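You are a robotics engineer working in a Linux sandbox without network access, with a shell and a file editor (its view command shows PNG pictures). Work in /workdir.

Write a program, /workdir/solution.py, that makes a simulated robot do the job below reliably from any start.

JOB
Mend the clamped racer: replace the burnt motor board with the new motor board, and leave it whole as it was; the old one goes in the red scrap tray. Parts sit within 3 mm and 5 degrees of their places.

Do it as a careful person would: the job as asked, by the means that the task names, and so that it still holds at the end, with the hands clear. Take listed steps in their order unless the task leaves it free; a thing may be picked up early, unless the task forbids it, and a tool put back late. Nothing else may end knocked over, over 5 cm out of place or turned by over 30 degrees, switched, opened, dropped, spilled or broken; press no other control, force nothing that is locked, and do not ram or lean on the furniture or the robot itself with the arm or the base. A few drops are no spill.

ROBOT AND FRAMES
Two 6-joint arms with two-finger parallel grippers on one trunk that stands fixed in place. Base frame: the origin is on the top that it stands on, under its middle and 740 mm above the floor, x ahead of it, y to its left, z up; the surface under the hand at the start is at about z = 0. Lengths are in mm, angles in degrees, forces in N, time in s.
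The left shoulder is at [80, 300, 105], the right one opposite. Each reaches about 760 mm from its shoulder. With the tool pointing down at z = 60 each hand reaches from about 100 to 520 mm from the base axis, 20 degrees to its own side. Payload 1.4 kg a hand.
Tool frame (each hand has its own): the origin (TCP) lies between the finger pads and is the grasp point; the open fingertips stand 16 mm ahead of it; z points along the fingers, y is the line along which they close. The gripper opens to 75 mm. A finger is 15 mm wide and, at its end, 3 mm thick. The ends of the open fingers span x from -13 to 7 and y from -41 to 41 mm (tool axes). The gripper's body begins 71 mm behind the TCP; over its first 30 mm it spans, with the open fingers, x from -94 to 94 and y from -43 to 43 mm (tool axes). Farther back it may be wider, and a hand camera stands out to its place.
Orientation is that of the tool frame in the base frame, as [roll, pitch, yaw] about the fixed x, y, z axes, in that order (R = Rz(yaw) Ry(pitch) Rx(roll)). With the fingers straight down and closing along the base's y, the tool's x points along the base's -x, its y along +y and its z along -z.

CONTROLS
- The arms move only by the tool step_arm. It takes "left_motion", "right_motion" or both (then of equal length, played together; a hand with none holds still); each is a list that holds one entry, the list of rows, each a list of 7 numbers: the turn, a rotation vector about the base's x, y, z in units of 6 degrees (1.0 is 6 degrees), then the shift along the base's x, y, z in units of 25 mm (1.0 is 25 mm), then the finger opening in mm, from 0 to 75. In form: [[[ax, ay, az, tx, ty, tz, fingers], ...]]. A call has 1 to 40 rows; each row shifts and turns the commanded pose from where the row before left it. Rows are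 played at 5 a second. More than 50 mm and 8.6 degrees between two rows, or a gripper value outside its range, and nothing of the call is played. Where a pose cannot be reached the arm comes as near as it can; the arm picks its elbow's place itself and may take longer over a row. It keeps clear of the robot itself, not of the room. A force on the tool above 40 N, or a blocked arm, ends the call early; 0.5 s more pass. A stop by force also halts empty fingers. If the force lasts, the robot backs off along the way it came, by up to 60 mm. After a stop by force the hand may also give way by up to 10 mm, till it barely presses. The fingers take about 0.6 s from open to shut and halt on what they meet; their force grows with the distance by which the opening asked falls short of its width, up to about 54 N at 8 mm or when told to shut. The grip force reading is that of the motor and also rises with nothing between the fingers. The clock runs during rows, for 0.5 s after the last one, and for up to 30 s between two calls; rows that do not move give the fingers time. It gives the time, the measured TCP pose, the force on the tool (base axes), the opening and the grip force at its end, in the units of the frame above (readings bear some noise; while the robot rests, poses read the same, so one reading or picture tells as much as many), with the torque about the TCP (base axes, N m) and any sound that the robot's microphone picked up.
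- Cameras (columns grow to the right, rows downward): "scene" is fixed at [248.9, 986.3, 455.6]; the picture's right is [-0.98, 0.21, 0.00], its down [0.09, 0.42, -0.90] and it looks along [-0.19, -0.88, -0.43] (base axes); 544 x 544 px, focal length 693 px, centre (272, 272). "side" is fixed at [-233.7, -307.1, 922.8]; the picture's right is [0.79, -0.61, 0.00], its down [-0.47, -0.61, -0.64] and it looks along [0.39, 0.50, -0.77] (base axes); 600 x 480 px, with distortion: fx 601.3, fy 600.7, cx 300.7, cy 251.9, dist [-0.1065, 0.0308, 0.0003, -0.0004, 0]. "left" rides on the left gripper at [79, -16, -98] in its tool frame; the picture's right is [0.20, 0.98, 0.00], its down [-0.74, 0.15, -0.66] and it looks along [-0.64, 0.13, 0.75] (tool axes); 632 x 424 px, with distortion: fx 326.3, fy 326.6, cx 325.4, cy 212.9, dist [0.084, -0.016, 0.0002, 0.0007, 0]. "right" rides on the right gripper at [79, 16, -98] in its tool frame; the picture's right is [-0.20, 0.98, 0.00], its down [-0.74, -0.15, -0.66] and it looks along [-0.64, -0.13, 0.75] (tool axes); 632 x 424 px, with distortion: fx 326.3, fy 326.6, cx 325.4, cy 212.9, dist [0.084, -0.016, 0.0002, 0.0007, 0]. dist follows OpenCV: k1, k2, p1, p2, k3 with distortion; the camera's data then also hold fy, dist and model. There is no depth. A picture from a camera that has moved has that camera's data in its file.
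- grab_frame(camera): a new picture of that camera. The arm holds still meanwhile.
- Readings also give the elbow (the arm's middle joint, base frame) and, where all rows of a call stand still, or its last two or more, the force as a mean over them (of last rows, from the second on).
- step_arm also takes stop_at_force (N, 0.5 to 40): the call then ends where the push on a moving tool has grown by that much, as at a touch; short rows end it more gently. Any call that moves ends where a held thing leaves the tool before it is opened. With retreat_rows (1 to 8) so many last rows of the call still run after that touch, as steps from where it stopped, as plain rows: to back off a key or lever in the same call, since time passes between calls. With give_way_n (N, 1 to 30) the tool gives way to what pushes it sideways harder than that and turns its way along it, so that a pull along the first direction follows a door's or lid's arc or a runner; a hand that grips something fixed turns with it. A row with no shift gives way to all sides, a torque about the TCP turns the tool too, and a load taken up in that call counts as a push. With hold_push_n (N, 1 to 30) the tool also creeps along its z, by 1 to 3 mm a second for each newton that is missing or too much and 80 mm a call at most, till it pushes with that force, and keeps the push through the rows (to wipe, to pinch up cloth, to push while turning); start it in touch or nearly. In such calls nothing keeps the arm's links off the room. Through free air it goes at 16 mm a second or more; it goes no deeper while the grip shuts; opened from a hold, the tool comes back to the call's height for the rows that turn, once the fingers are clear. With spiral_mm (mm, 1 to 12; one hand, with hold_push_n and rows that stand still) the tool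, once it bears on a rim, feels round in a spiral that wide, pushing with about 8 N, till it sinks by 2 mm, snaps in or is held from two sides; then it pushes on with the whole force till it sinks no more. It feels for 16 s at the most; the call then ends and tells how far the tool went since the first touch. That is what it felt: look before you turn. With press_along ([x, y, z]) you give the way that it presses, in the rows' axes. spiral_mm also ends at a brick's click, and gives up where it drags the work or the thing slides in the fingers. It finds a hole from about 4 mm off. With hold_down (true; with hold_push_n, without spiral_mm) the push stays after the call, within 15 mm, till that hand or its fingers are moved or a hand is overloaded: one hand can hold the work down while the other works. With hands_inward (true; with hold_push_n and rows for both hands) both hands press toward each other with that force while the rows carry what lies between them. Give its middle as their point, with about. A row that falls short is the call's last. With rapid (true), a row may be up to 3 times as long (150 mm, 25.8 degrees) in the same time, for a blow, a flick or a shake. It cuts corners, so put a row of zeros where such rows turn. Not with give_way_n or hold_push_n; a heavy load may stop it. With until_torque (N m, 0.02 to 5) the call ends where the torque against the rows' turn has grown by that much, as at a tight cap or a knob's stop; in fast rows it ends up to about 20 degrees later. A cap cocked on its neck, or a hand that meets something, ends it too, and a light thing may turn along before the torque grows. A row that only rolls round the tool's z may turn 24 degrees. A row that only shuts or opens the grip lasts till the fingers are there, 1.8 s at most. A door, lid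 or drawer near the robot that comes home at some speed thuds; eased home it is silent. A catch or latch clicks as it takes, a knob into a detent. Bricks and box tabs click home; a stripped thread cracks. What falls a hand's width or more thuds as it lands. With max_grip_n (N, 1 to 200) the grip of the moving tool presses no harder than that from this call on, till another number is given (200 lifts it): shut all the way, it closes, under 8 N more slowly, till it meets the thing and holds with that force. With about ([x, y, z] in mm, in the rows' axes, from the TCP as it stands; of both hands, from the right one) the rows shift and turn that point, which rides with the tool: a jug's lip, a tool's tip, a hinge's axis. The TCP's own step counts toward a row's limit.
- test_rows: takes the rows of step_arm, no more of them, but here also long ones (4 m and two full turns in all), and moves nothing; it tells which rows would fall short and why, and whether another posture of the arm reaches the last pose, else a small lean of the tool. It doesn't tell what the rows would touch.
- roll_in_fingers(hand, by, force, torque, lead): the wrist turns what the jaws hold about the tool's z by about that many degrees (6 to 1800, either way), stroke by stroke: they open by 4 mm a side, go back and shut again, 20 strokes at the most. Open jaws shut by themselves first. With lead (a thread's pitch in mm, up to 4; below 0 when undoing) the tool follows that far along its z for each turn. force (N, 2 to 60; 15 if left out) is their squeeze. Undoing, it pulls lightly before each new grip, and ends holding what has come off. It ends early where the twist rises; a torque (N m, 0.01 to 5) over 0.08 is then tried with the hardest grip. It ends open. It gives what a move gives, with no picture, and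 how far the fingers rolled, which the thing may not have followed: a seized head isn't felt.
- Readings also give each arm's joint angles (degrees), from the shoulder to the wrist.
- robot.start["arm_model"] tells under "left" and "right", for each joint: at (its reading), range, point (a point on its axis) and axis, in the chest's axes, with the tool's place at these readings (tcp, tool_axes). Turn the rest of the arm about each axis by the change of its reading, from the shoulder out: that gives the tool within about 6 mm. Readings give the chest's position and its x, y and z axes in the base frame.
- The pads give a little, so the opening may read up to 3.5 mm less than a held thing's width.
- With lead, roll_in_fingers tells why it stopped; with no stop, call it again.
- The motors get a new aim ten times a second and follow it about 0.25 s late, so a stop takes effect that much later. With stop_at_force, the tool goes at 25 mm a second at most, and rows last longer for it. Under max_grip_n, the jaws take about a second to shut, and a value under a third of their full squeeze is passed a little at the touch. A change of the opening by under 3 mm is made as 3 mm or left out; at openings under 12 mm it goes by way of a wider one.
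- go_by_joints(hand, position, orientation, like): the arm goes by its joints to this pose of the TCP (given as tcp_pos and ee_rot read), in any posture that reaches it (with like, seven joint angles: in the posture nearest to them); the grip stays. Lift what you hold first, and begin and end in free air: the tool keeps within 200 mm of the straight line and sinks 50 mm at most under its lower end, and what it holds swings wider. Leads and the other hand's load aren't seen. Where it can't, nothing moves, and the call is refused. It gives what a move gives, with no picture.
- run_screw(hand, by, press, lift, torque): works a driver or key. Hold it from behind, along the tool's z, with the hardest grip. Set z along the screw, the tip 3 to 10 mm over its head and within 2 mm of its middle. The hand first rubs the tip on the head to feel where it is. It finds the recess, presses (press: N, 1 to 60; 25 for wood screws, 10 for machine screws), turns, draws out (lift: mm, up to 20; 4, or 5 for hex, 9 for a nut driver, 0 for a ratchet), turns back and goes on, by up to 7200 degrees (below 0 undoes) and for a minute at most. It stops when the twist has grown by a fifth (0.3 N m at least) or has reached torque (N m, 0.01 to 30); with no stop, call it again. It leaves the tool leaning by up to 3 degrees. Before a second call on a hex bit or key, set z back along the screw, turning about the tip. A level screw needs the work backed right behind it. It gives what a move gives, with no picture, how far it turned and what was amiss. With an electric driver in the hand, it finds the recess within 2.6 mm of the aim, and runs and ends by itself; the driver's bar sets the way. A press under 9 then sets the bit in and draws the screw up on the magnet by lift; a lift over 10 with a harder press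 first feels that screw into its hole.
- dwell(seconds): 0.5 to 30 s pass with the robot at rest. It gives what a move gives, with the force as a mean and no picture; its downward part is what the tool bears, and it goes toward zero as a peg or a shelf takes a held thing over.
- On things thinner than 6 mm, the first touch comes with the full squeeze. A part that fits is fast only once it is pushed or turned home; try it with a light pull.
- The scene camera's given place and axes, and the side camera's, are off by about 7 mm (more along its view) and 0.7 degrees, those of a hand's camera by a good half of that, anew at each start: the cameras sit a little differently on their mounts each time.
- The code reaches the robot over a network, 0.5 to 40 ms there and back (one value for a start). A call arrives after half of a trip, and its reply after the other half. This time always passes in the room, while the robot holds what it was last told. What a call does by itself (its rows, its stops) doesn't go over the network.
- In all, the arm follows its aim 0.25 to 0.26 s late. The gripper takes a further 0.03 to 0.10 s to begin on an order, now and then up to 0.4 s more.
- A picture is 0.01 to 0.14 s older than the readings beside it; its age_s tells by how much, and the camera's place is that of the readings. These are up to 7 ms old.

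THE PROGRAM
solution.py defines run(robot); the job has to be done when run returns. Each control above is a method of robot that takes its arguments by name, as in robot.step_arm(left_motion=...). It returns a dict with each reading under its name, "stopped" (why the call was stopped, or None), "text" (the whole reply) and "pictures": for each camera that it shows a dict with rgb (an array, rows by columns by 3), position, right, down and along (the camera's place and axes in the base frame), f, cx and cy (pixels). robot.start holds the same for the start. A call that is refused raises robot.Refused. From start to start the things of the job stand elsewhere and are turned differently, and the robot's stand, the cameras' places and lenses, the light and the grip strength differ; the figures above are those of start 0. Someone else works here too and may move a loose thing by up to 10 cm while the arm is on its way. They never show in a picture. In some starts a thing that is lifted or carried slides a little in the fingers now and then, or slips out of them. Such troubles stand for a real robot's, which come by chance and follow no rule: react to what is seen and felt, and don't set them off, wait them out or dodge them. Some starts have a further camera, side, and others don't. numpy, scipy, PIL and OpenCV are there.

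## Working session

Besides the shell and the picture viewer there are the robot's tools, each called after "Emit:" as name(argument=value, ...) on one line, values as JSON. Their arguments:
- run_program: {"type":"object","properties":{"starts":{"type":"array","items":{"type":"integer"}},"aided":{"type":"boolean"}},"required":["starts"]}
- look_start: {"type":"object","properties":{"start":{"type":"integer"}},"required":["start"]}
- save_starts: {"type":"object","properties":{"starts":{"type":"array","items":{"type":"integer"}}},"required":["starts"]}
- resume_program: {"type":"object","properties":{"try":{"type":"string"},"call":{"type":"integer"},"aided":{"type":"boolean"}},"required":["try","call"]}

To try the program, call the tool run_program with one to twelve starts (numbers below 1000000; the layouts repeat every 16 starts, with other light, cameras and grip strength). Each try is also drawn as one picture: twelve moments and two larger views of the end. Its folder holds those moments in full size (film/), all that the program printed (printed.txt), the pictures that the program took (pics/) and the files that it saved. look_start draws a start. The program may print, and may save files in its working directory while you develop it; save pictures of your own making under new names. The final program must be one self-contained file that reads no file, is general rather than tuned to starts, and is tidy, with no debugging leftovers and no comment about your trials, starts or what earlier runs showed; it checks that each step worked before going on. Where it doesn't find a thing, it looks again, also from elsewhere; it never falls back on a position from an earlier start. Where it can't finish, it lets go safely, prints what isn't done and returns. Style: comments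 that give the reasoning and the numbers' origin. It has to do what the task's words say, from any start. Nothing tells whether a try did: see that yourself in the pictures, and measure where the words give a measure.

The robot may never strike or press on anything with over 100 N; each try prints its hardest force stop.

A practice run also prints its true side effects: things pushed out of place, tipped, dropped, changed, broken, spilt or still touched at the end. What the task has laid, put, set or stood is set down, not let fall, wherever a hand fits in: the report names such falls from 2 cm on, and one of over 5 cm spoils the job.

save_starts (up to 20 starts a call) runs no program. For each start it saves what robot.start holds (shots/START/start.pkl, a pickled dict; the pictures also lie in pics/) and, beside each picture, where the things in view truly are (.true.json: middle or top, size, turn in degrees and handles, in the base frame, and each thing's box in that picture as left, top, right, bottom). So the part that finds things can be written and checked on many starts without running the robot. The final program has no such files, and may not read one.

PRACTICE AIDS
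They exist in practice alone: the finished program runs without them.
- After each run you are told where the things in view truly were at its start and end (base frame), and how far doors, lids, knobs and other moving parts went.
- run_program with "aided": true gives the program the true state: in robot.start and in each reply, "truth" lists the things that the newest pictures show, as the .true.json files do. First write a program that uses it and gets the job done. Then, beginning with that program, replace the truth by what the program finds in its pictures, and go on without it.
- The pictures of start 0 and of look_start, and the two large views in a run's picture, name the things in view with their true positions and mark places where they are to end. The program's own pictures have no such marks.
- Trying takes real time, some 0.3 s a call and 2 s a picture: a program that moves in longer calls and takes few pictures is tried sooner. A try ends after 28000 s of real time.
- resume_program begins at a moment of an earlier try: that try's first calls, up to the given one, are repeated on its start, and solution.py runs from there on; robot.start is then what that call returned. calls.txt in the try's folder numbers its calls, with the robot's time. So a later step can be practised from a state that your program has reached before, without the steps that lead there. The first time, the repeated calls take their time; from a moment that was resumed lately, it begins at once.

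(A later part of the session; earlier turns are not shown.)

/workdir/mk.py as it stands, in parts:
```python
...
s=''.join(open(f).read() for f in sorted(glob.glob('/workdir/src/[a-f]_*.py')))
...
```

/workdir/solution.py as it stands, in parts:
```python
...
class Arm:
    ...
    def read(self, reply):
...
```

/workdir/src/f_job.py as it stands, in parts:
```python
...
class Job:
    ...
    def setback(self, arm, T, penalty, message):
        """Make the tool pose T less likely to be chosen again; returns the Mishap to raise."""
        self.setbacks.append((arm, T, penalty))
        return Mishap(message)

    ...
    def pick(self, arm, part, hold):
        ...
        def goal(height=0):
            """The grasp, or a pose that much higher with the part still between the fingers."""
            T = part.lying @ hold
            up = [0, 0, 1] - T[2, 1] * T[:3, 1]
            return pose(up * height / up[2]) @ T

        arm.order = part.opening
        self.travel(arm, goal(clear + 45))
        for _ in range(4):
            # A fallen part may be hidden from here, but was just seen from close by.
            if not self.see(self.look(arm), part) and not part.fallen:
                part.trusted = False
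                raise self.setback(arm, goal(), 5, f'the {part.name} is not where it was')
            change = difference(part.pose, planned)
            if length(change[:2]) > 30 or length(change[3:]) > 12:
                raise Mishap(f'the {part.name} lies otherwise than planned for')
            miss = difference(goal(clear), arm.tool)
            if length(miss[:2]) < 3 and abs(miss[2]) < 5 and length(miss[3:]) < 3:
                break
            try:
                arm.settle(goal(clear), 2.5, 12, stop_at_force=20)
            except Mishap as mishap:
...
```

```bash
cd /workdir && sed -n 305,456p src/f_job.py; cat tools/pics.py; ls runs/039_start1009/pics | head -200 | tr '\n' ' '
```

```text
    def make_way(self, arm):
        """One hand works at a time; the other waits at its side of the table."""
        if self.working not in (None, arm):
            self.rest()

    def travel(self, arm, goal):
        """Go to the goal, keeping hand and load 12 mm above all that lies within 30 mm of them,
        and above a board's height in any case."""
        self.make_way(arm)
        self.working = arm
        # A hand that leans far sweeps wide enough to meet the leaflet, so it travels upright.
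        if length(goal[:2, 3] - arm.tool[:2, 3]) > 80:
            for T in (arm.tool, goal):
                if abs(lean_of(T)) > 25:
                    self.travel(arm, pose([*T[:2, 3], max(T[2, 3], 110)], DOWN, heading(T)))
        heights = self.table.known([thing for thing in self.things
                                    if thing.sighting and thing is not arm.load])
        size = 2 * int(30 / Table.CELL) + 1
        heights = cv2.dilate(heights, cv2.getStructuringElement(cv2.MORPH_ELLIPSE, (size, size)))
        probes = hand_probes(*sorted([arm.gap, arm.order], reverse=True))
        if arm.load:
            probes = np.vstack([probes, apply(arm.load.in_hand, arm.load.corners)])
        path = arm.path(goal, 25)
        poses = np.array([arm.tool] + [T for T, _ in path])
        points, places = np.array([apply(T, probes) for T in poses]), poses[:, :3, 3]
        lack = np.maximum(self.table.at(heights, points[..., :2]), 20) + 12 - points[..., 2]
        # The hand lags, so it starts to climb early: slopes of 1 in 2 at the most.
        apart = length(places[:, None, :2] - places[:, :2])
        needed = (places[:, 2] + lack.max(1) - apart / 2).max(1)
        if needed[0] > places[0, 2] + 3:
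            arm.settle(raised(arm.tool, needed[0] - places[0, 2]), 5, 15)
        stopped = arm.follow([(raised(T, max(0, z - T[2, 3])), seed)
                              for (T, seed), z in zip(path, needed[1:])])
        if stopped:
            raise self.setback(arm, goal, 50, f'the {arm.side} hand was stopped: {stopped}')
        if length(goal[:3, 3] - arm.tool[:3, 3]) > 8:
            arm.settle(goal, 8, 15)
        if length(goal[:3, 3] - arm.tool[:3, 3]) > 25:
            raise self.setback(arm, goal, 50, f'the {arm.side} hand does not get through')

    def rest(self):
        arm = self.working
        arm.order = 75.0
        self.travel(arm, mirrored(arm, *REST))
        self.working = None

    # ---- choosing grasps and places

    def hand_cost(self, part, arm, hold, heights, places, yaws):
        """The cost (places by yaws) of the tool's pose hold, shifted and turned so, with the
        fingers round that part or, with none, shut."""
        headings = yaws + heading(hold)
        probes = apply(hold, hand_probes(part.opening, part.width) if part else hand_probes(0, 0))
        cost = (crowding(self.table.room(heights, probes, places, yaws))
                + strain(arm, places, headings, lean_of(hold)))
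        for other, T, penalty in self.setbacks:
            if other is arm:
                cost += penalty * np.outer(length(places - T[:2, 3]) < 30,
                                           np.abs(wrap(headings - heading(T))) < 40)
        return cost

    def setback(self, arm, T, penalty, message):
        """Make the tool pose T less likely to be chosen again; returns the Mishap to raise."""
        self.setbacks.append((arm, T, penalty))
        return Mishap(message)

    def next_moves(self, part, goal, holds, direct=True, rest=np.eye(4)):
        """For each way to hold the part, (arm, tool pose in its frame): the cost of bringing it
        to the goal, where it is to go next, and the pose to set it down in there.

        Where a hold does not serve at the goal, the part is set down on the table on the way,
        in the attitude rest, placed and turned so that the hold which does serve is an easy one.
        """
        here, heights = part.pose, self.table.heights(self.others(part))
        yaws = np.arange(0.0, 360, 15) + yaw_of(self.racer.pose)
        outline = apply(rest, np.vstack([part.corners, disc(0, 0, part.half[0]), disc(0, 0, 8)]))
        outline = np.unique(outline.round() * [1, 1, 0], axis=0)

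        def costs(ways, places, floor):
            common = (crowding(self.table.room(heights, outline + [0, 0, floor], places, yaws))
                      + np.abs(wrap(yaws - yaw_of(here))) / 180)
            out = []
            for arm, hold in ways:
                cost = self.hand_cost(part, arm, raised(rest @ hold, floor), heights, places, yaws)
                cost[length(places - arm.base) >= REACH] = np.inf
                out.append(common + cost)
            return np.array(out)

        def best(cost, where, places, floor):
            row, column = np.unravel_index(np.argmin(cost), cost.shape)
            return cost[row, column], where, pose([*places[row], floor], yaw=yaws[column]) @ rest

        # Only the racer's own arm, with its camera over the nose, sees the posts well enough.
        finishers, finish = [(self.fitter, part.grasp(0))], np.zeros(1)
        moves = [(np.inf, None, None)] * len(holds)
        if tilt_of(rest) > 45:   # the next hold has to bring it a quarter turn nearer to top up
            settled = pose(axes=rest[:3, :3].round())
            finishers = [(arm, hold) for yaw in part.grasps for _, hold in part.holds(settled, yaw)
                         if tilt_of(part.resting(hold)) < tilt_of(rest) - 45 for arm in self.arms]
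        elif goal == TRAY:
            places = apply(self.tray.pose, [(x, y, 0) for x in range(-20, 21, 10)
                                            for y in range(-30, 31, 10)])[:, :2]
            finishers = [(arm, part.grasp(yaw)) for arm in self.arms for yaw in part.grasps]
            finish = costs(finishers, places, TRAY_FLOOR).min((1, 2))
            if direct:
                moves = [best(cost, TRAY, places, TRAY_FLOOR)
                         for cost in costs(holds, places, TRAY_FLOOR)]
        elif goal == STACK and direct:
            serves = [arm is self.fitter and abs(heading(hold)) < 45 and abs(lean_of(hold)) < 12
                      for arm, hold in holds]
            moves = [(0 if good else np.inf, STACK, None) for good in serves]

        places = self.table.places[::4, ::4][(heights == 0)[::4, ::4]]
        # Behind the arms' feet nothing was seen from near by.
        places = places[(np.min([length(places - arm.base) for arm in self.arms], 0) < REACH)
                        & (places[:, 0] > self.fitter.base[0])]
        onward = np.min(costs(finishers, places, 0) + finish[:, None, None], 0)
        # Where no finisher reaches, the part at least gets nearer to one.
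        onward = np.minimum(onward, 30 + length(places - self.fitter.base)[:, None] / 20)
        onward += DETOUR * (1 + part.rests) + length(places - here[:2, 3])[:, None] / 100
        relays = [best(cost + onward, TABLE, places, 0) for cost in costs(holds, places, 0)]
        return [min(pair, key=lambda move: move[0]) for pair in zip(moves, relays)]

    def destination(self, arm, goal, direct=True):
        """Where the held part is to go next, and the pose to set it down in there."""
        part, hold = arm.load, inverse(arm.load.in_hand)
        rest = part.resting(hold)
        cost, where, target = self.next_moves(part, goal, [(arm, hold)], direct, rest)[0]
        if not np.isfinite(cost):
            raise Mishap(f'there is no place for the {part.name}')
        return where, target

    def choose_grasp(self, part, goal):
        """The best arm and hold for taking the part, if any, counting what has to follow. Close
        to the racer or to the robot's feet and mast, the hand may only fit in with a lean.

        A part that lies on its edge or its back is turned a quarter at a time: it is taken with
        the hand leaning far one way, and set down with the hand leaning the other way.
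        """
        if part in self.stack:
            return self.fitter, part.grasp(0)
        heights, place = self.table.heights(self.others(part)), part.pose[:2, 3]
        ways = [(arm, yaw) for arm in self.arms for yaw in part.grasps]
        moves = self.next_moves(part, goal, [(arm, part.grasp(yaw)) for arm, yaw in ways])
        options, on_edge = [], 60 < tilt_of(part.pose) < 120   # then only righting it helps
        for (arm, yaw), (onward, *_) in zip(ways, moves):
            for lean, hold in part.holds(part.lying, yaw):
                T = pose([*-place, 0]) @ part.lying @ hold
                cost = self.hand_cost(part, arm, T, heights, place[None], np.zeros(1)).item()
                tilt = tilt_of(part.resting(hold))
                if cost < HOPELESS and not (on_edge and tilt > 45):
import sys,pickle,glob,cv2,numpy as np
sys.path.insert(0,'/workdir'); import devlog
ims=[]; cache={}
for a in sys.argv[1:]:
    if not a.isdigit(): run=a; continue
    if run not in cache: cache[run]=pickle.load(open(glob.glob(f'/workdir/runs/{run}')[0]+'/tape.pkl','rb'))
    r=devlog.unpack(cache[run]['calls'][int(a)-1][2]); im=list(r['pictures'].values())[0]['rgb'].copy()
    cv2.putText(im,a,(5,20),0,.6,(255,255,0),2); ims.append(im)
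n=2 if len(ims)<=4 else 3
while len(ims)%n: ims.append(ims[0]*0)
im=np.vstack([np.hstack(ims[i:i+n]) for i in range(0,len(ims),n)])
if n==3: im=cv2.resize(im,None,fx=.75,fy=.75,interpolation=cv2.INTER_AREA)
devlog.save(im)
000_left.json 000_left.png 000_right.json 000_right.png 000_scene.json 000_scene.png 000_side.json 000_side.png 002_left.json 002_left.png 005_left.json 005_left.png 007_left.json 007_left.png 010_left.json 010_left.png 013_left.json 013_left.png 017_right.json 017_right.png 020_right.json 020_right.png 022_right.json 022_right.png 025_right.json 025_right.png 028_right.json 028_right.png 033_left.json 033_left.png 035_left.json 035_left.png 038_left.json 038_left.png 041_left.json 041_left.png 044_left.json 044_left.png 058_left.json 058_left.png 061_left.json 061_left.png 064_left.json 064_left.png 078_left.json 078_left.png 081_left.json 081_left.png 085_left.json 085_left.png 093_left.json 093_left.png 101_left.json 101_left.png 102_left.json 102_left.png 108_right.json 108_right.png 111_right.json 111_right.png 124_right.json 124_right.png 130_left.json 130_left.png 133_left.json 133_left.png 139_left.json 139_left.png 142_left.json 142_left.png 145_left.json 145_left.png 149_left.json 149_left.png 153_left.json 153_left.png 156_left.json 156_left.png 160_left.json 160_left.png 164_left.json 164_left.png 167_left.json 167_left.png 171_left.json 171_left.png 175_left.json 175_left.png 177_left.json 177_left.png 182_left.json 182_left.png 186_left.json 186_left.png 188_left.json 188_left.png 193_left.json 193_left.png 197_left.json 197_left.png 199_left.json 199_left.png 203_left.json 203_left.png 208_left.json 208_left.png 210_left.json 210_left.png 214_left.json 214_left.png 218_left.json 218_left.png 221_left.json 221_left.png 228_right.json 228_right.png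 230_right.json 230_right.png 243_right.json 243_right.png 249_left.json 249_left.png 253_left.json 253_left.png 262_left.json 262_left.png 264_left.json 264_left.png 267_left.json 267_left.png 269_left.json 269_left.png 273_left.json 273_left.png 277_left.json 277_left.png 279_left.json 279_left.png 286_left.json 286_left.png 288_left.json 288_left.png 290_left.json 290_left.png 292_left.json 292_left.png 296_left.json 296_left.png 299_left.json 299_left.png 302_left.json 302_left.png 308_left.json 308_left.png 310_left.json 310_left.png 312_left.json 312_left.png 314_left.json 314_left.png 316_left.json 316_left.png 320_left.json 320_left.png 
```

```bash
cd /workdir && cat src/c_vision.py
```

```text
# ------------------------------------------------------------------------------------ seeing

SIGHT = 560   # farther off, a board is under 25 pixels wide


def likeness(rgb, paint):
    """How well each pixel shows the paint, from 0 to 1; hue hardly changes with the light."""
    flat = np.ascontiguousarray(rgb, np.float32).reshape(-1, 1, 3)
    hue, saturation, value = cv2.cvtColor(flat, cv2.COLOR_RGB2HSV).reshape(-1, 3).T
    middle, width, least = HUES[paint]
    saturation = saturation * value / (value + 8)   # grain makes near black look coloured
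    return (np.clip((width - np.abs(wrap(hue - middle))) / 8 + 0.5, 0, 1)
            * np.clip((saturation - least) / 0.12 + 0.5, 0, 1)
            * np.clip((value - 16) / 10, 0, 1)).reshape(rgb.shape[:-1])


def camera_pose(picture):
    axes = np.array([picture['right'], picture['down'], picture['along']], float).T
    return pose(picture['position'], Rotation.from_matrix(axes).as_matrix())


def planes_of(solids, T):
    return [solid.planes @ inverse(T) for solid in solids]


class View:
    """A picture of a hand's camera, with the place it was taken from."""

    def __init__(self, arm, picture):
        self.arm, self.angles, self.gap = arm, arm.angles, arm.gap
        self.raw = np.asarray(picture['rgb'])
        self.focal = np.array([picture['f'], picture.get('fy', picture['f'])], float)
        self.centre = np.array([picture['cx'], picture['cy']], float)
        self.lens = np.array(picture.get('dist', np.zeros(5)), float)
        self.hand = hand_solids(self.gap)
        self.refresh()

    def refresh(self):
        """Take up the arm's newest calibration."""
        self.rgb = self.raw * self.arm.gains
        self.tool = self.arm.true_pose(self.angles)
        self.place = self.tool @ self.arm.mount
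        self.eye, self.to_camera = self.place[:3, 3], inverse(self.place)
        self.fingers = planes_of(self.hand, self.tool)

    def project(self, points):
        P = apply(self.to_camera, points)
        x, y = (P[..., k] / np.maximum(P[..., 2], 1.0) for k in (0, 1))
        k1, k2, p1, p2, k3 = self.lens
        r2 = np.minimum(x * x + y * y, 2.5)   # the polynomial folds back far outside the picture
        k = 1 + r2 * (k1 + r2 * (k2 + r2 * k3))
        bent = np.stack([x * k + 2 * p1 * x * y + p2 * (r2 + 2 * x * x),
                         y * k + 2 * p2 * x * y + p1 * (r2 + 2 * y * y)], -1)
        return bent * self.focal + self.centre

    def ray(self, pixel):
        bent = np.reshape((pixel - self.centre) / self.focal, (1, 1, 2))
        flat = cv2.undistortPoints(bent, np.eye(3), self.lens).ravel()
        return self.place[:3, :3] @ np.r_[flat, 1]

    def ground(self, pixel, z):
        """Where a pixel's ray comes down to height z, if that is within sight."""
        ray = self.ray(pixel)
        reach = (z - self.eye[2]) / min(ray[2], -1e-6)
        return self.eye + ray * reach if reach * length(ray) < SIGHT else None

    def sample(self, pixels, image=None):
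        pixels = pixels.astype(np.float32)
        return cv2.remap(self.rgb if image is None else image, pixels[..., 0], pixels[..., 1],
                         cv2.INTER_LINEAR)

    def shows(self, points, screens):
        """Which points lie in the picture with none of the screens (sets of planes) in front."""
        pixels = self.project(points)
        seen = np.all((pixels > 4) & (pixels < np.array(self.rgb.shape[1::-1]) - 5), -1)
        seen &= apply(self.to_camera, points)[..., 2] > 20
        rays = points[seen] - self.eye
        free = np.ones(len(rays), bool)
        for planes in screens:
            # Clip each ray by the planes. They are set 0.3 mm in, or a body would hide its skin.
            speed = rays @ planes[:, :3].T
            at = -(planes @ np.r_[self.eye, 1] + 0.3) / np.where(speed == 0, 1e-9, speed)
            enters, leaves = np.where(speed < 0, at, 0).max(1), np.where(speed < 0, 1, at).min(1)
            free &= np.maximum(enters, 0) >= np.minimum(leaves, 1)
        seen[seen] = free
        return seen


def trace(view, outline, T):
    """Points about 3 pixels apart along an outline: in the model's frame and in the picture,
    the inward normal there, and the share of a full step that each stands for."""
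    P = apply(view.to_camera @ T, outline.points)
    flat = P[:, :2] / np.maximum(P[:, 2:], 10)
    ring = np.arange(len(P))
    if outline.bulky:
        ring = cv2.convexHull(flat.astype(np.float32), returnPoints=False).ravel()
    following = np.roll(ring, -1)
    sense = np.sign(np.sum(flat[ring, 0] * flat[following, 1] - flat[ring, 1] * flat[following, 0]))
    if outline.sides is not None:
        ring, following = ring[outline.sides], following[outline.sides]
    steps = length(flat[following] - flat[ring]) * view.focal[0] / 3
    counts = np.clip(np.round(steps - 0.5), 1, 80).astype(int)
    first, last = (outline.points[np.repeat(k, counts)] for k in (ring, following))
    shares = np.concatenate([np.arange(1, n + 1) / (n + 1) for n in counts])
    points = first + (last - first) * shares[:, None]
    pixels = view.project(apply(T, points))
    along = view.project(apply(T, points + 0.01 * (last - first))) - pixels
    normals = sense * np.c_[-along[:, 1], along[:, 0]] / (length(along)[:, None] + 1e-12)
    return points, pixels, normals, np.repeat(np.minimum(steps / counts, 1), counts)


def find_edges(view, outline, pixels, normals, reach):
    """The best edge along each normal, to a fraction of a pixel, and the trust in it (0 to 1)."""
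    reach = min(reach, outline.reach)
    offsets = np.arange(-reach - 3, reach + 3.01, 0.5)
    line = pixels[:, None] + offsets[:, None] * normals[:, None]
    beside = np.c_[-normals[:, 1], normals[:, 0]][:, None]
    rgb = sum(view.sample(line + k * beside) for k in (-1, 0, 1)) / 3
    slope = 2 * gaussian_filter1d(rgb @ np.float32(MIXES[outline.kind]), 1.6, axis=1, order=1)
    contrast = slope / (gaussian_filter1d(rgb.max(2), 4, axis=1) + 15)
    score = np.minimum(contrast, 0.25 + 0.1 * contrast)   # among clear edges, nearness decides
    for paint, shift in ((outline.inner, -5), (outline.outer, 5)):
        if paint:
            score = score * np.roll(likeness(rgb, paint), shift, 1)
    peak = (slope >= np.roll(slope, 1, 1)) & (slope > np.roll(slope, -1, 1))
    peak &= np.abs(offsets) <= reach
    best = np.argmax(np.where(peak, score * (1 - 0.5 * (offsets / reach) ** 2), -1), 1)
    rows, best = np.arange(len(best)), best.clip(1, len(offsets) - 2)
    a, b, c = (slope[rows, best + k] for k in (-1, 0, 1))
    offset = offsets[best] + 0.5 * np.clip(0.5 * (a - c) / np.minimum(a - 2 * b + c, -1e-6), -1, 1)
    return (pixels + offset[:, None] * normals,
            np.clip((score[rows, best] * peak[rows, best] - 0.015) / 0.06, 0, 1))


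class Fit:
    """A model laid over a picture, by robust least squares on the distances to its edges.

    The pose starts at start (else at guess) and is drawn toward guess, which is good to about
    shift mm and tilt degrees. reaches are the search widths in pixels, round by round.
    Results: pose, spread (its covariance), match (the share of the outline in view that has an
    edge within a pixel) and amount (that outline's length in steps of 3 pixels).
    """

    def __init__(self, view, outlines, solids, screens, guess, shift, tilt, start=None,
                 reaches=(10, 7, 5, 4, 3, 2, 2), pivot=None):
        pivot = guess[:3, 3] if pivot is None else pivot
        # Blur makes all outlines of one kind look a little larger or smaller, by about half a
        # pixel; that is fitted as well, so that it is not taken for nearness.
        kinds = sorted({outline.kind for outline in outlines})
        prior = np.diag(1 / np.r_[[shift] * 3, [tilt] * 3, [0.5] * len(kinds)] ** 2)
        state = np.zeros(6 + len(kinds))
        if start is not None:
            state[:6] = difference(start, guess)
        self.pose, self.spread, self.match, self.amount = guess, None, 0.0, 0.0
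        for reach in reaches:
            T = moved(guess, state, pivot)
            found = self.edges(view, outlines, T, screens + planes_of(solids, T), reach, kinds)
            if found is None:
                return
            points, targets, normals, trust, share, kind = found
            for k in range(4):
                world = apply(moved(guess, state, pivot), points)
                pixels = view.project(world)
                slope = np.stack([((view.project(world + 0.01 * axis) - pixels) * normals).sum(1)
                                  for axis in np.eye(3)], 1) / 0.01
                lever = np.radians(np.cross(world - pivot - state[:3], slope))
                jacobian = np.c_[slope, lever, kind]
                miss = ((targets - pixels) * normals).sum(1) - kind @ state[6:]
                scale = max(0.45, reach / (3 + k))   # edges much farther off count as strays
                weights = trust * share / (1 + (miss / scale) ** 2) ** 2 / (2 * scale) ** 2
                weighted = jacobian.T * weights
                firmness = weighted @ jacobian + prior
                state = state + np.linalg.solve(firmness, weighted @ miss - prior @ state)
        self.pose, self.spread = moved(guess, state, pivot), np.linalg.inv(firmness)[:6, :6]
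        self.amount = share[(np.abs(miss) < 1) & (trust > 0.2)].sum()
        self.match = self.amount / share.sum()

    def merit(self):
        return self.match ** 2 * self.amount

    @staticmethod
    def edges(view, outlines, T, screens, reach, kinds):
        traces = [trace(view, outline, T) for outline in outlines]
        seen = view.shows(apply(T, np.vstack([points for points, *_ in traces])), screens)
        masks = np.split(seen, np.cumsum([len(points) for points, *_ in traces]))
        found = []
        for outline, traced, mask in zip(outlines, traces, masks):
            if mask.any():
                points, pixels, normals, share = (values[mask] for values in traced)
                targets, trust = find_edges(view, outline, pixels, normals, reach)
                kind = np.eye(len(kinds))[[kinds.index(outline.kind)] * len(points)]
                found.append((points, targets, normals, trust, share, kind))
        return [np.concatenate(column) for column in zip(*found)] if found else None


def match_face(view, thing, guess, span, yaws, screens):
    """Slide and turn the thing's top face over the picture, within span mm of the guess.
    Returns the best pose and its score, which is 1 for a perfect match."""
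    cell = max(thing.half) / 24
    size = int(1.35 * length(thing.half) / cell)
    steps = np.arange(-size - int(span / cell), size + int(span / cell) + 1) * cell
    X, Y = np.meshgrid(steps, steps)
    points = apply(guess, np.stack([X, Y, np.full_like(X, thing.height)], -1))
    paint = likeness(view.sample(view.project(points)), thing.paint)
    plane = np.float32((paint - 0.4) * view.shows(points, screens))   # what is hidden counts 0
    results = []
    for yaw in yaws:
        face = np.zeros((2 * size + 1, 2 * size + 1), np.float32)
        for polygon, weight in thing.patches:
            corners = (apply(pose(yaw=yaw), polygon)[:, :2] / cell + size) * 16
            cv2.fillPoly(face, [corners.round().astype(np.int32)], float(weight), shift=4)
        scores = cv2.matchTemplate(plane, cv2.GaussianBlur(face, (0, 0), 0.8), cv2.TM_CCORR)
        _, score, _, (column, row) = cv2.minMaxLoc(scores)
        results.append((score / (0.6 * face[face > 0].sum() - 0.4 * face[face < 0].sum()),
                        steps[column + size], steps[row + size], yaw))
    score, x, y, yaw = max(results)
    return guess @ pose([x, y, 0], yaw=yaw), score


def fit_any_way_round(view, thing, screens, guess, shift):
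    """All things are nearly square, so the match of a face may be off by quarter turns. A fit
    that is wrong by such a turn still finds the rim, and so makes a good start for the next."""
    best = start = None
    for yaw in range(0, thing.symmetry, 90):
        turned = pose(yaw=yaw)
        fit = Fit(view, thing.outlines, thing.solids, screens, guess @ turned, shift, 4,
                  None if start is None else start @ turned)
        if best is None or fit.match > best.match:
            best, start = fit, fit.pose @ inverse(turned) if fit.match > 0.5 else None
        if not 0.3 < fit.match < 0.9:   # it is something else, or it is right
            break
    return best


def read_lettering(view, thing, T):
    """T, turned by half a turn if the lettering reads better that way round."""
    rows, columns = thing.lettering.shape
    Y, X = np.meshgrid((columns - 1) / 2 - np.arange(columns), (rows - 1) / 2 - np.arange(rows))
    points = apply(T, np.stack([X, Y, np.full_like(X, thing.height)], -1))
    red = view.sample(view.project(points))[..., 0]
    return T if np.sum((red - red[::-1, ::-1]) * thing.lettering) >= 0 else T @ pose(yaw=180)


def find_lens(view, canopy, T, screens):
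    """T, turned by quarters so that the canopy's lens lies where the picture is black. Only that
    tells its nose when the arrow on its top is out of sight."""
    lens = canopy.solids[-1].points
    inside = (lens + lens.mean(0)) / 2

    def evidence(yaw):
        """A highlight may leave only a quarter of the lens black. In doubt, T stays as it is."""
        turned = T @ pose(yaw=yaw)
        points = apply(turned, inside)[None]
        rgb = view.sample(view.project(points))
        black = (rgb.max(2) < 60) & (likeness(rgb, canopy.paint) < 0.3)
        seen = view.shows(points, screens + planes_of(canopy.solids[:-1], turned))
        return np.where(black, 1, -0.1)[seen].sum() + (0 if yaw else 0.6)

    return T @ pose(yaw=max(range(0, 360, 90), key=evidence))


def looks_scorched(view, T, screens):
    """Whether a motor board is the burnt one; None if too little of it shows. Its middle has
    about half the blue of its rim, where the new one has as much or more."""
    rings = apply(T, [disc(0, 0, radius, 10) for radius in (5, 17)])
    blue, seen = view.sample(view.project(rings))[..., 2], view.shows(rings, screens)
    if seen.sum(1).min() < 4:
        return None
    return bool(np.median(blue[0][seen[0]]) < 0.8 * np.median(blue[1][seen[1]]))


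def paint_patches(view, thing, floor):
    """Patches of the thing's paint and rough size: their pixels, and their place on that floor."""
    mask = np.uint8(likeness(cv2.blur(view.rgb, (3, 3)), thing.paint) > 0.5)
    mask = cv2.morphologyEx(mask, cv2.MORPH_CLOSE, np.ones((5, 5), np.uint8))
    _, labels, stats, centres = cv2.connectedComponentsWithStats(mask)
    for label in 1 + np.argsort(-stats[1:, 4])[:8]:
        point = view.ground(centres[label], floor + 0.8 * thing.height)
        if point is not None:
            distance = length(point - view.eye)
            expected = 4 * thing.half.prod() * (view.eye[2] - point[2]) / distance
            # Fingers may hide most of it; its sides and the picture's rim make it look larger.
            if 0.25 < stats[label, 4] * (distance / view.focal[0]) ** 2 / expected < 6:
                yield np.argwhere(labels == label)[:, ::-1], np.r_[point[:2], floor]


def convex_shape(pixels):
    """The convex hull round its centroid and scaled to unit area; that centroid and scale."""
    hull = cv2.convexHull(np.float32(pixels))[:, 0]
    moments = cv2.moments(hull)
    area = max(moments['m00'], 1)
    centroid = np.array([moments['m10'], moments['m01']]) / area
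    return np.float32((hull - centroid) / area ** 0.5), centroid, area ** 0.5


def silhouette_poses(view, part, pixels, distance):
    """Poses, with the top toward the camera, whose silhouette is most like a patch's."""
    shape, centroid, size = convex_shape(pixels)
    ray = view.ray(centroid) / length(view.ray(centroid))
    body = np.vstack([solid.points for solid in part.solids[:2]]) - part.middle   # no lens
    ranked, out = [], []
    for R in Rotation.random(2000, random_state=0).as_matrix():   # about 10 degrees apart
        if R[:, 2] @ ray < 0:
            corners = view.project(view.eye + ray * distance + body @ R.T)
            other, _, other_size = convex_shape(corners)
            T = pose(view.eye + ray * distance * other_size / size, R) @ pose(-part.middle)
            ranked.append((cv2.intersectConvexConvex(shape, other)[0], T))
    for _, T in sorted(ranked, key=lambda pair: -pair[0])[:60]:
        if all(T[:3, 2] @ other[:3, 2] < 0.95 for other in out):
            out.append(T)
    return out[:6]


def fit_part(view, part, screens, T, play, outlines=None):
    """Fit a part that lies within about play mm and degrees of T, whichever way up that is."""
    return Fit(view, outlines or part.facing(view.eye, T), part.solids, screens, T, play, play,
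               pivot=apply(T, part.middle))


def fit_tumbled(view, part, screens, pixels, distance):
    """Fit a part that may lie any way up: first its bare shape, then each way round."""
    bare = [outline for outline in part.outlines if outline.kind in (part.paint, 'hole')]
    shape = max((fit_part(view, part, screens, T, 15, bare)
                 for T in silhouette_poses(view, part, pixels, distance)), key=Fit.merit)
    if shape.match < 0.5:
        return shape
    return max((fit_part(view, part, screens, shape.pose @ side @ pose(yaw=yaw), 6)
                for yaw in range(0, 360, 90) for side in (np.eye(4), part.flip)), key=Fit.merit)
```

```bash
cd /workdir && python - <<'E'
import cv2,numpy as np
ns=['142','145','149','153','156','160','164','167','171']
ims=[]
for n in ns:
    im=cv2.imread(f'runs/039_start1009/pics/{n}_left.png'); cv2.putText(im,n,(5,20),0,.6,(0,255,255),2); ims.append(im)
im=np.vstack([np.hstack(ims[i:i+3]) for i in range(0,9,3)])
cv2.imwrite('/tmp/m.png',cv2.resize(im,None,fx=.8,fy=.8,interpolation=cv2.INTER_AREA))
E
cat mk.py; cat devlog.py; cat tools/seen.py
```

```text
import sys,glob
s=''.join(open(f).read() for f in sorted(glob.glob('/workdir/src/[a-f]_*.py')))
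open('/workdir/sol.py','w').write(s)
if 'final' in sys.argv: open('/workdir/solution.py','w').write(s)
else:
    arg=' '.join(sys.argv[1:])
    open('/workdir/solution.py','w').write(f"import sys\nsys.path.insert(0,'/workdir')\ndef run(robot):\n    import devlog\n    devlog.live(robot,{arg!r})\n")
"""dev harness: records replies, logs, replays"""
import sys,pickle,time,glob,traceback,importlib,os
import numpy as np, cv2
sys.path.insert(0,'/workdir')
import sol
np.set_printoptions(precision=1,suppress=True,linewidth=220)
class End(BaseException): pass
def pack(r):
    r=dict(r)
    if r.get('pictures'):
        r['pictures']={k:{**p,'rgb':cv2.imencode('.png',np.asarray(p['rgb'])[...,::-1],[cv2.IMWRITE_PNG_COMPRESSION,1])[1]} for k,p in r['pictures'].items()}
    return r
def unpack(r):
    r=dict(r)
    if r.get('pictures'):
        r['pictures']={k:{**p,'rgb':cv2.imdecode(p['rgb'],1)[...,::-1].copy()} for k,p in r['pictures'].items()}
    return r
class Refused(Exception): pass
class Proxy:
    def __init__(s,robot,tape=None,upto=10**9):
        s.robot=robot; s.tape=tape; s.upto=upto; s.rec=[]; s.n=0; s.truth={}
        s.start=unpack(tape['start']) if tape else robot.start
        s.Refused=robot.Refused if robot else Refused
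    def __getattr__(s,name):
        def call(**kw):
            if s.tape and s.n<min(s.upto,len(s.tape['calls'])):
                n,k,r=s.tape['calls'][s.n]
                if n!=name or k.keys()!=kw.keys(): print('TAPE DIVERGES at',s.n+1,n,name,list(k),list(kw)); raise End()
                for key in k:
                    if 'motion' in key and (np.shape(k[key])!=np.shape(kw[key]) or np.abs(np.array(k[key])-kw[key]).max()>0.01): print('ROWS DIFFER at',s.n+1)
                s.rec.append((n,k,r)); r=unpack(r)
            elif s.robot is None: raise End()
            else:
                r=None
                if name=='step_arm' and DROP[0]:
                    import drops; r=drops.inject(s.robot,JOB[0],DROP[0],kw)
                    if r: DROP[0]=None
                r=r or getattr(s.robot,name)(**kw); s.rec.append((name,kw,pack(r)))
            s.n+=1
            if 'truth' in r:
                t=r['truth']; t=t['things'] if isinstance(t,dict) else t
                for x in t: s.truth[x['name']]=x
            if name=='test_rows':
                if 'every' not in r['text']: print(f'  #{s.n} test',r['text'][:120])
            elif name!='grab_frame':
                h='left' if 'left_motion' in kw else 'right'
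                extra=[l for l in r['text'].split('\n') if not l.startswith(('left_','right_','time_s','chest','left joints','right joints','stopped'))]
                o={k:v for k,v in kw.items() if 'motion' not in k}
                rows=np.array(kw[h+'_motion'][0])
                if VERBOSE[0]: print(f"  #{s.n} t{r['time_s']} {h[0]} n{len(rows)} d{rows[:,3:6].sum(0)*25} {o or ''} p{np.array(r[h+'_tcp_pos'])} F{np.array(r[h+'_wrist_force'])} gap {r[h+'_finger_gap']}/{r[h+'_gripper_force']}",(r['stopped'] or '')[:70],[e[:110] for e in extra] or '')
            return r
        return call
DROP=[None]; KEEP=[False]; VERBOSE=[True]; PX=[None]; JOB=[None]; HOOK={}
def fmt(T): return f"{T[:3,3]} yaw {np.degrees(np.arctan2(T[1,0],T[0,0])):.1f} tilt {sol.tilt_of(T):.1f}"
def instrument():
    if hasattr(sol,'_done'): return
    sol._done=True
    def wrapm(cls,name,before=None,after=None):
        f=getattr(cls,name)
        def g(self,*a,**k):
            if before: before(self,*a,**k)
            r=f(self,*a,**k)
            if after: after(self,r,*a,**k)
            if name in HOOK: HOOK[name](self,r,*a,**k)
            return r
        setattr(cls,name,g)
    J=sol.Job
    wrapm(J,'__init__',after=lambda s,r,*a:JOB.__setitem__(0,s))
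    wrapm(sol.Arm,'look',after=lambda s,r:setattr(r,'n',PX[0].n))
    def fit_after(s,r,view,outlines,solids,screens,*a,**k):
        LAST.append(s)
        if KEEP[0]: s.view,s.outlines,s.solids,s.screens=view,outlines,solids,screens; s.cam=view.to_camera@s.pose; FITS.append(s)
        if len(FITS)>400: del FITS[0]
    wrapm(sol.Fit,'__init__',after=fit_after)
    def ms():
        o=' '.join(f'{f.match:.2f}/{f.amount:.0f}' for f in LAST); LAST.clear(); return '('+o+')'
    wrapm(sol.Arm,'calibrate_mount',after=lambda s,r,v:print('mount',s.side,sol.difference(s.mount,s.given_mount),ms()))
    def see_after(s,r,view,thing):
        if thing not in s.stack: print(f' see#{view.n}',thing.name,fmt(thing.pose) if r else 'NO',ms())
    wrapm(J,'see',after=see_after)
    wrapm(J,'see_racer',after=lambda s,r,view:print(f' racer#{view.n}',fmt(s.racer.pose) if r else 'NO',ms()))
    wrapm(J,'see_held',after=lambda s,r,view:print(f' held#{view.n}',view.arm.load.in_hand[:3,3],sol.turn_of(view.arm.load.in_hand@sol.pose(axes=sol.DOWN)),'' if r else 'NO',fmt(view.arm.load.pose),ms()))
    wrapm(J,'survey',after=lambda s,r:print('survey done: offsets',s.arms[0].offsets,s.arms[1].offsets,'racer',fmt(s.calibration.racer)))
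    wrapm(J,'discover_racer',after=lambda s,r,v:print('discover_racer',r,ms()))
    wrapm(J,'discover',after=lambda s,r,t,v:print('discover',t.name,t.trusted,ms()))
    wrapm(J,'persist',before=lambda s,n,a,*x:x and print('=== bring',x[0].name,x[1]))
    wrapm(J,'choose_grasp',after=lambda s,r,p,g:r and print(' grasp',r[0].side,round(sol.heading(r[1])),'lean',round(sol.lean_of(r[1])),'world lean',round(sol.lean_of(p.pose@r[1])),'wrist',round(sol.wrap(sol.heading(p.pose@r[1])-r[0].bearing(p.pose[:3,3]))),'rest',round(sol.tilt_of(p.resting(r[1])))))
    wrapm(J,'destination',after=lambda s,r,*a:print(' dest',r[0],'' if r[1] is None else fmt(r[1])))
    for n in ('drag','pick','mount','set_down','find','line_up','let_go','press_home'): wrapm(J,n,before=lambda s,*a,n=n:print('-',n,*[x.name for x in a if hasattr(x,'name')]))
    wrapm(sol.Arm,'lower',after=lambda s,r,*a:print(f' lower -> {r:.1f}'))
    def seat_after(s,r,p,v):
        if s.off_racer(p.pose[:3,3])<30: print(' seat check',p.name,sol.difference(p.pose,s.racer.pose@sol.pose([0,0,p.seat])),p in s.stack)
    wrapm(J,'check_seat',after=seat_after)
FITS=[]; LAST=[]
def go(px,arg=''):
    instrument(); PX[0]=px; t=time.process_time()
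    try:
        if 'survey' in arg:
            j=sol.Job(px); j.survey()
        elif 'exp' in arg:
            import exp; exp.run(px)
        else: sol.run(px)
    except End: print('end of tape')
    except Exception: traceback.print_exc(file=sys.stdout)
    j=JOB[0]
    if j: print('calls',px.n,'pics',sum(n=='grab_frame' for n,_,_ in px.rec),'MB',__import__('resource').getrusage(0).ru_maxrss//1024,'cpu',round(time.process_time()-t,1),'offsets',j.arms[0].offsets,j.arms[1].offsets)
def live(robot,arg=''):
    tape=None; upto=0
    if arg.startswith('resume'):
        _,run,upto=arg.split()[:3]; tape=pickle.load(open(f'/workdir/runs/{run}/tape.pkl','rb')); upto=int(upto)
    px=Proxy(robot,tape,upto)
    if 'drops' in arg:
        import drops; DROP[0]=drops.setup()
    out=sys.stdout; sys.stdout=f=open('log.txt','w',buffering=1)
    try: go(px,arg)
    finally:
        sys.stdout=out; f.close(); pickle.dump(dict(start=pack(px.start),calls=px.rec),open('tape.pkl','wb'))
        L=open('log.txt').read().split('\n')
        print('\n'.join(l[:100] for l in L if 'trying again' in l or l.startswith(('Done','Stopped','Not done','Traceback','EXP','TAPE')) or 'Error' in l)[-(2500 if 'exp' in arg else 250):])
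def replay(run,arg='',upto=10**9):
    d=glob.glob(f'/workdir/runs/{run}*')[0]
    go(Proxy(None,pickle.load(open(d+'/tape.pkl','rb')),upto),arg)
def draw(fit,sc=1.5,im=None):
    v=fit.view
    if im is None: im=cv2.resize(v.rgb.astype(np.uint8),None,fx=sc,fy=sc,interpolation=cv2.INTER_CUBIC)
    T=v.place@fit.cam
    for o in fit.outlines:
        P,px,n,_=sol.trace(v,o,T); ok=v.shows(sol.apply(T,P),fit.screens+sol.planes_of(fit.solids,T))
        if not ok.any(): continue
        t,w=sol.find_edges(v,o,px[ok],n[ok],2)
        for u,g in zip(px[ok],(sol.length(t-px[ok])<1.3)&(w>0.2)):
            cv2.circle(im,tuple(((u+0.5)*sc*16-8).astype(int).tolist()),12,(0,255,255) if g else (255,0,255),-1,cv2.LINE_AA,4)
    return im
def save(im,f='/tmp/m.png'): cv2.imwrite(f,np.ascontiguousarray(im)[...,::-1])
if __name__=='__main__':
    if '-q' in sys.argv: VERBOSE[0]=False
    replay(sys.argv[1],' '.join(sys.argv[2:]))
"""python tools/seen.py RUN n n n RUN n n: replays and draws the best fit of those see() calls"""
import sys,io,contextlib,cv2,numpy as np
sys.path.insert(0,'/workdir'); import devlog,sol
from sol import *
ims=[]; want={}
for a in sys.argv[1:]:
    if a.isdigit(): want[run].append(int(a))
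    else: run=a; want[run]=[]
devlog.KEEP[0]=True; out=sys.stdout
for run,ns in want.items():
    def hook(job,r,view,thing):
        fits=[f for f in devlog.FITS if f.view is view and f.solids is thing.solids]; devlog.FITS.clear()
        if view.n not in ns: return
        fits.sort(key=lambda f:-f.merit())
        print(run[-3:],view.n,r,[('%.2f/%.0f'%(f.match,f.amount),round(thing.lowest(f.pose)),round(tilt_of(f.pose))) for f in fits[:5]],file=out)
        im=devlog.draw(fits[0],1.5) if fits else cv2.resize(view.rgb.clip(0,255).astype(np.uint8),None,fx=1.5,fy=1.5)
        P=fits[0].pose if fits and fits[0].match>0.4 else thing.pose
        u=(view.project(apply(P,thing.middle))*1.5).astype(int).clip(150,[798,486])
        im=im[u[1]-150:u[1]+150,u[0]-150:u[0]+150].copy(); cv2.putText(im,f'{run[-3:]} {view.n} {"ok" if r else "NO"}',(3,15),0,.5,(255,0,255),2); ims.append(im)
    devlog.HOOK['see']=hook
    with contextlib.redirect_stdout(io.StringIO()): devlog.replay(run,'',max(ns))
while len(ims)%5: ims.append(ims[0]*0)
devlog.save(np.vstack([np.hstack(ims[k:k+5]) for k in range(0,len(ims),5)]))
```

View /tmp/m.png

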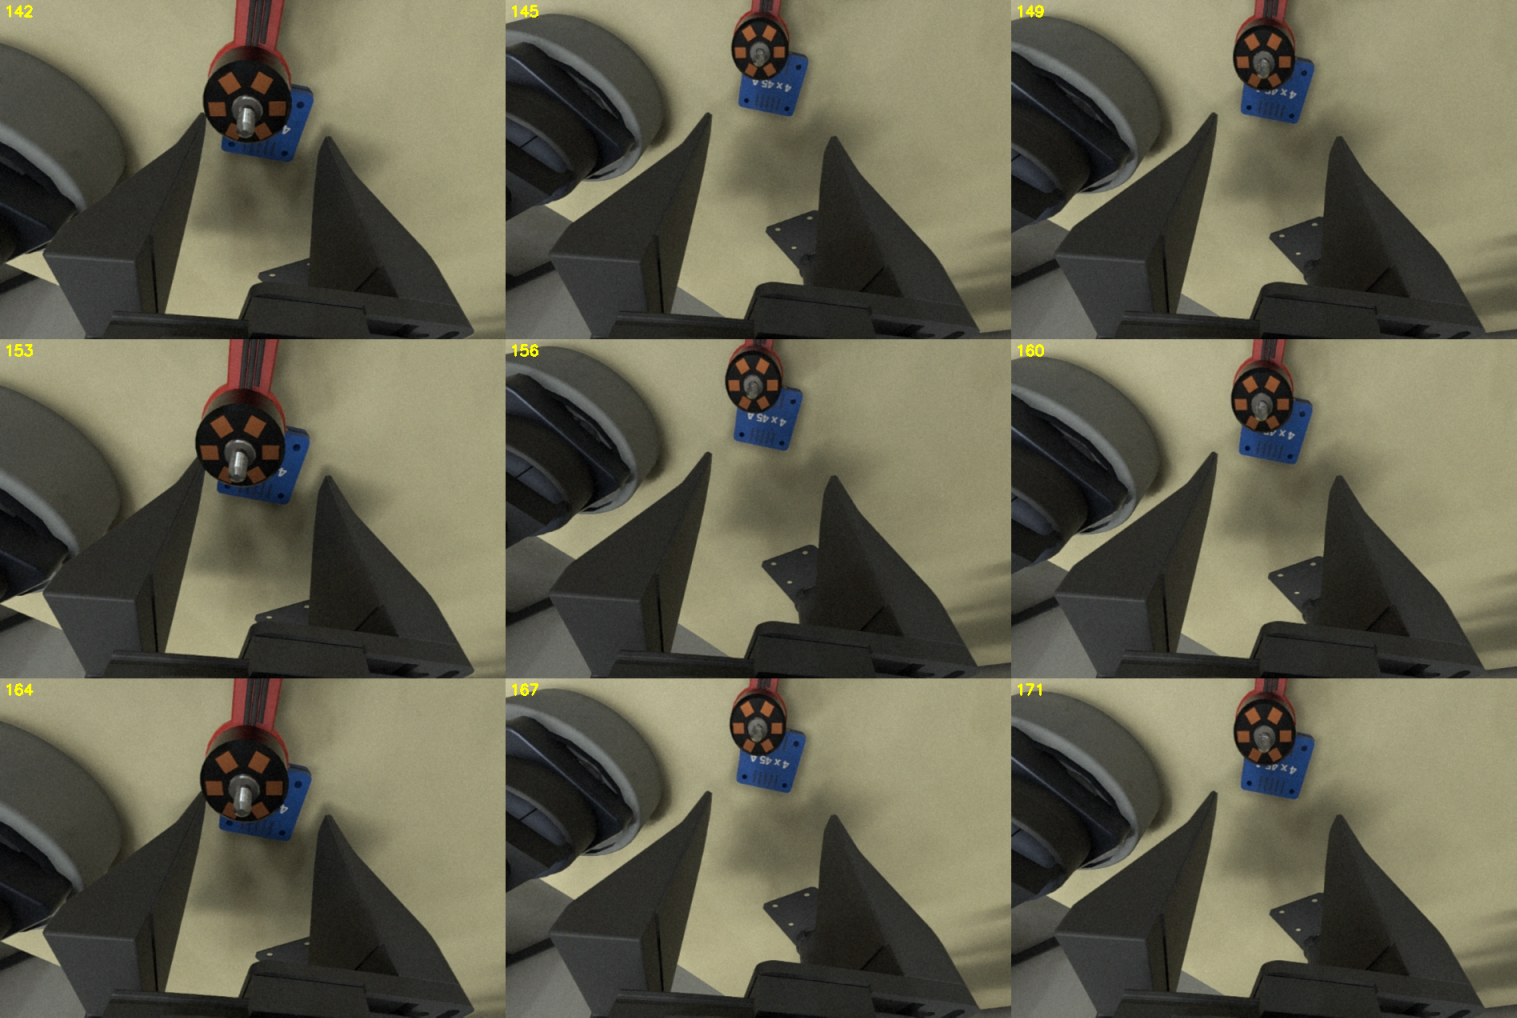

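```bash
cd /workdir && python - <<'E'
p='src/f_job.py'; s=open(p).read()
old="""                raise self.setback(arm, goal(), 5, f'the {part.name} is not where it was')
"""
new="""                # It was moved, or a motor hides it from this side: then another side is better.
                raise self.setback(arm, goal(), 20, f'the {part.name} is not seen where it was')
"""
assert s.count(old)==1
open(p,'w').write(s.replace(old,new))
E
python mk.py final && python -m pyflakes solution.py; awk 'length>100' solution.py | wc -l; grep -n -i -E "trial|start [0-9]|earlier|debug|TODO|open\(|pickle|truth" solution.py; sed -n 1,60p solution.py
```

```text
0
"""Replace the burnt motor board of the clamped racer.

The racer carries a stack on four posts: motor board, flight controller, canopy. The program
takes the stack apart, lays the burnt board in the red tray and builds the stack up again round
the new board.

The arms' readings are some degrees off and the posts leave under a millimetre of play, so every
grasp and every fit is steered by the hand's own camera: outline models of the things are laid
over the picture, and the same sightings correct the readings of the joints.

Lengths are in mm, angles in degrees, forces in N. A pose is a 4 x 4 matrix.
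"""
import re
from contextlib import suppress

import cv2
import numpy as np
from scipy.ndimage import gaussian_filter1d
from scipy.optimize import lsq_linear
from scipy.spatial import ConvexHull
from scipy.spatial.transform import Rotation


class Mishap(Exception):
    """A step did not work, but may work at another attempt."""


class GiveUp(Exception):
    """The job cannot be finished."""


# ---------------------------------------------------------------------------------- geometry

DOWN = np.diag([-1.0, 1.0, -1.0])   # fingers down, closing along y, camera looking toward +x
CORNERS = ((1, 1), (-1, 1), (-1, -1), (1, -1))


def turn(vector):
    return cv2.Rodrigues(np.radians(np.array(vector, float)))[0]


def turn_of(matrix):
    return np.degrees(cv2.Rodrigues(np.ascontiguousarray(matrix[:3, :3]))[0].ravel())


def pose(position=(0, 0, 0), axes=None, yaw=0.0):
    out = np.eye(4)
    out[:3, :3] = turn([0, 0, yaw]) if axes is None else turn([0, 0, yaw]) @ axes
    out[:3, 3] = position
    return out


def inverse(T):
    return pose(-T[:3, :3].T @ T[:3, 3], T[:3, :3].T)


def apply(T, points):
    return np.asarray(points, float) @ T[:3, :3].T + T[:3, 3]
python3.13: No module named pyflakes
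```

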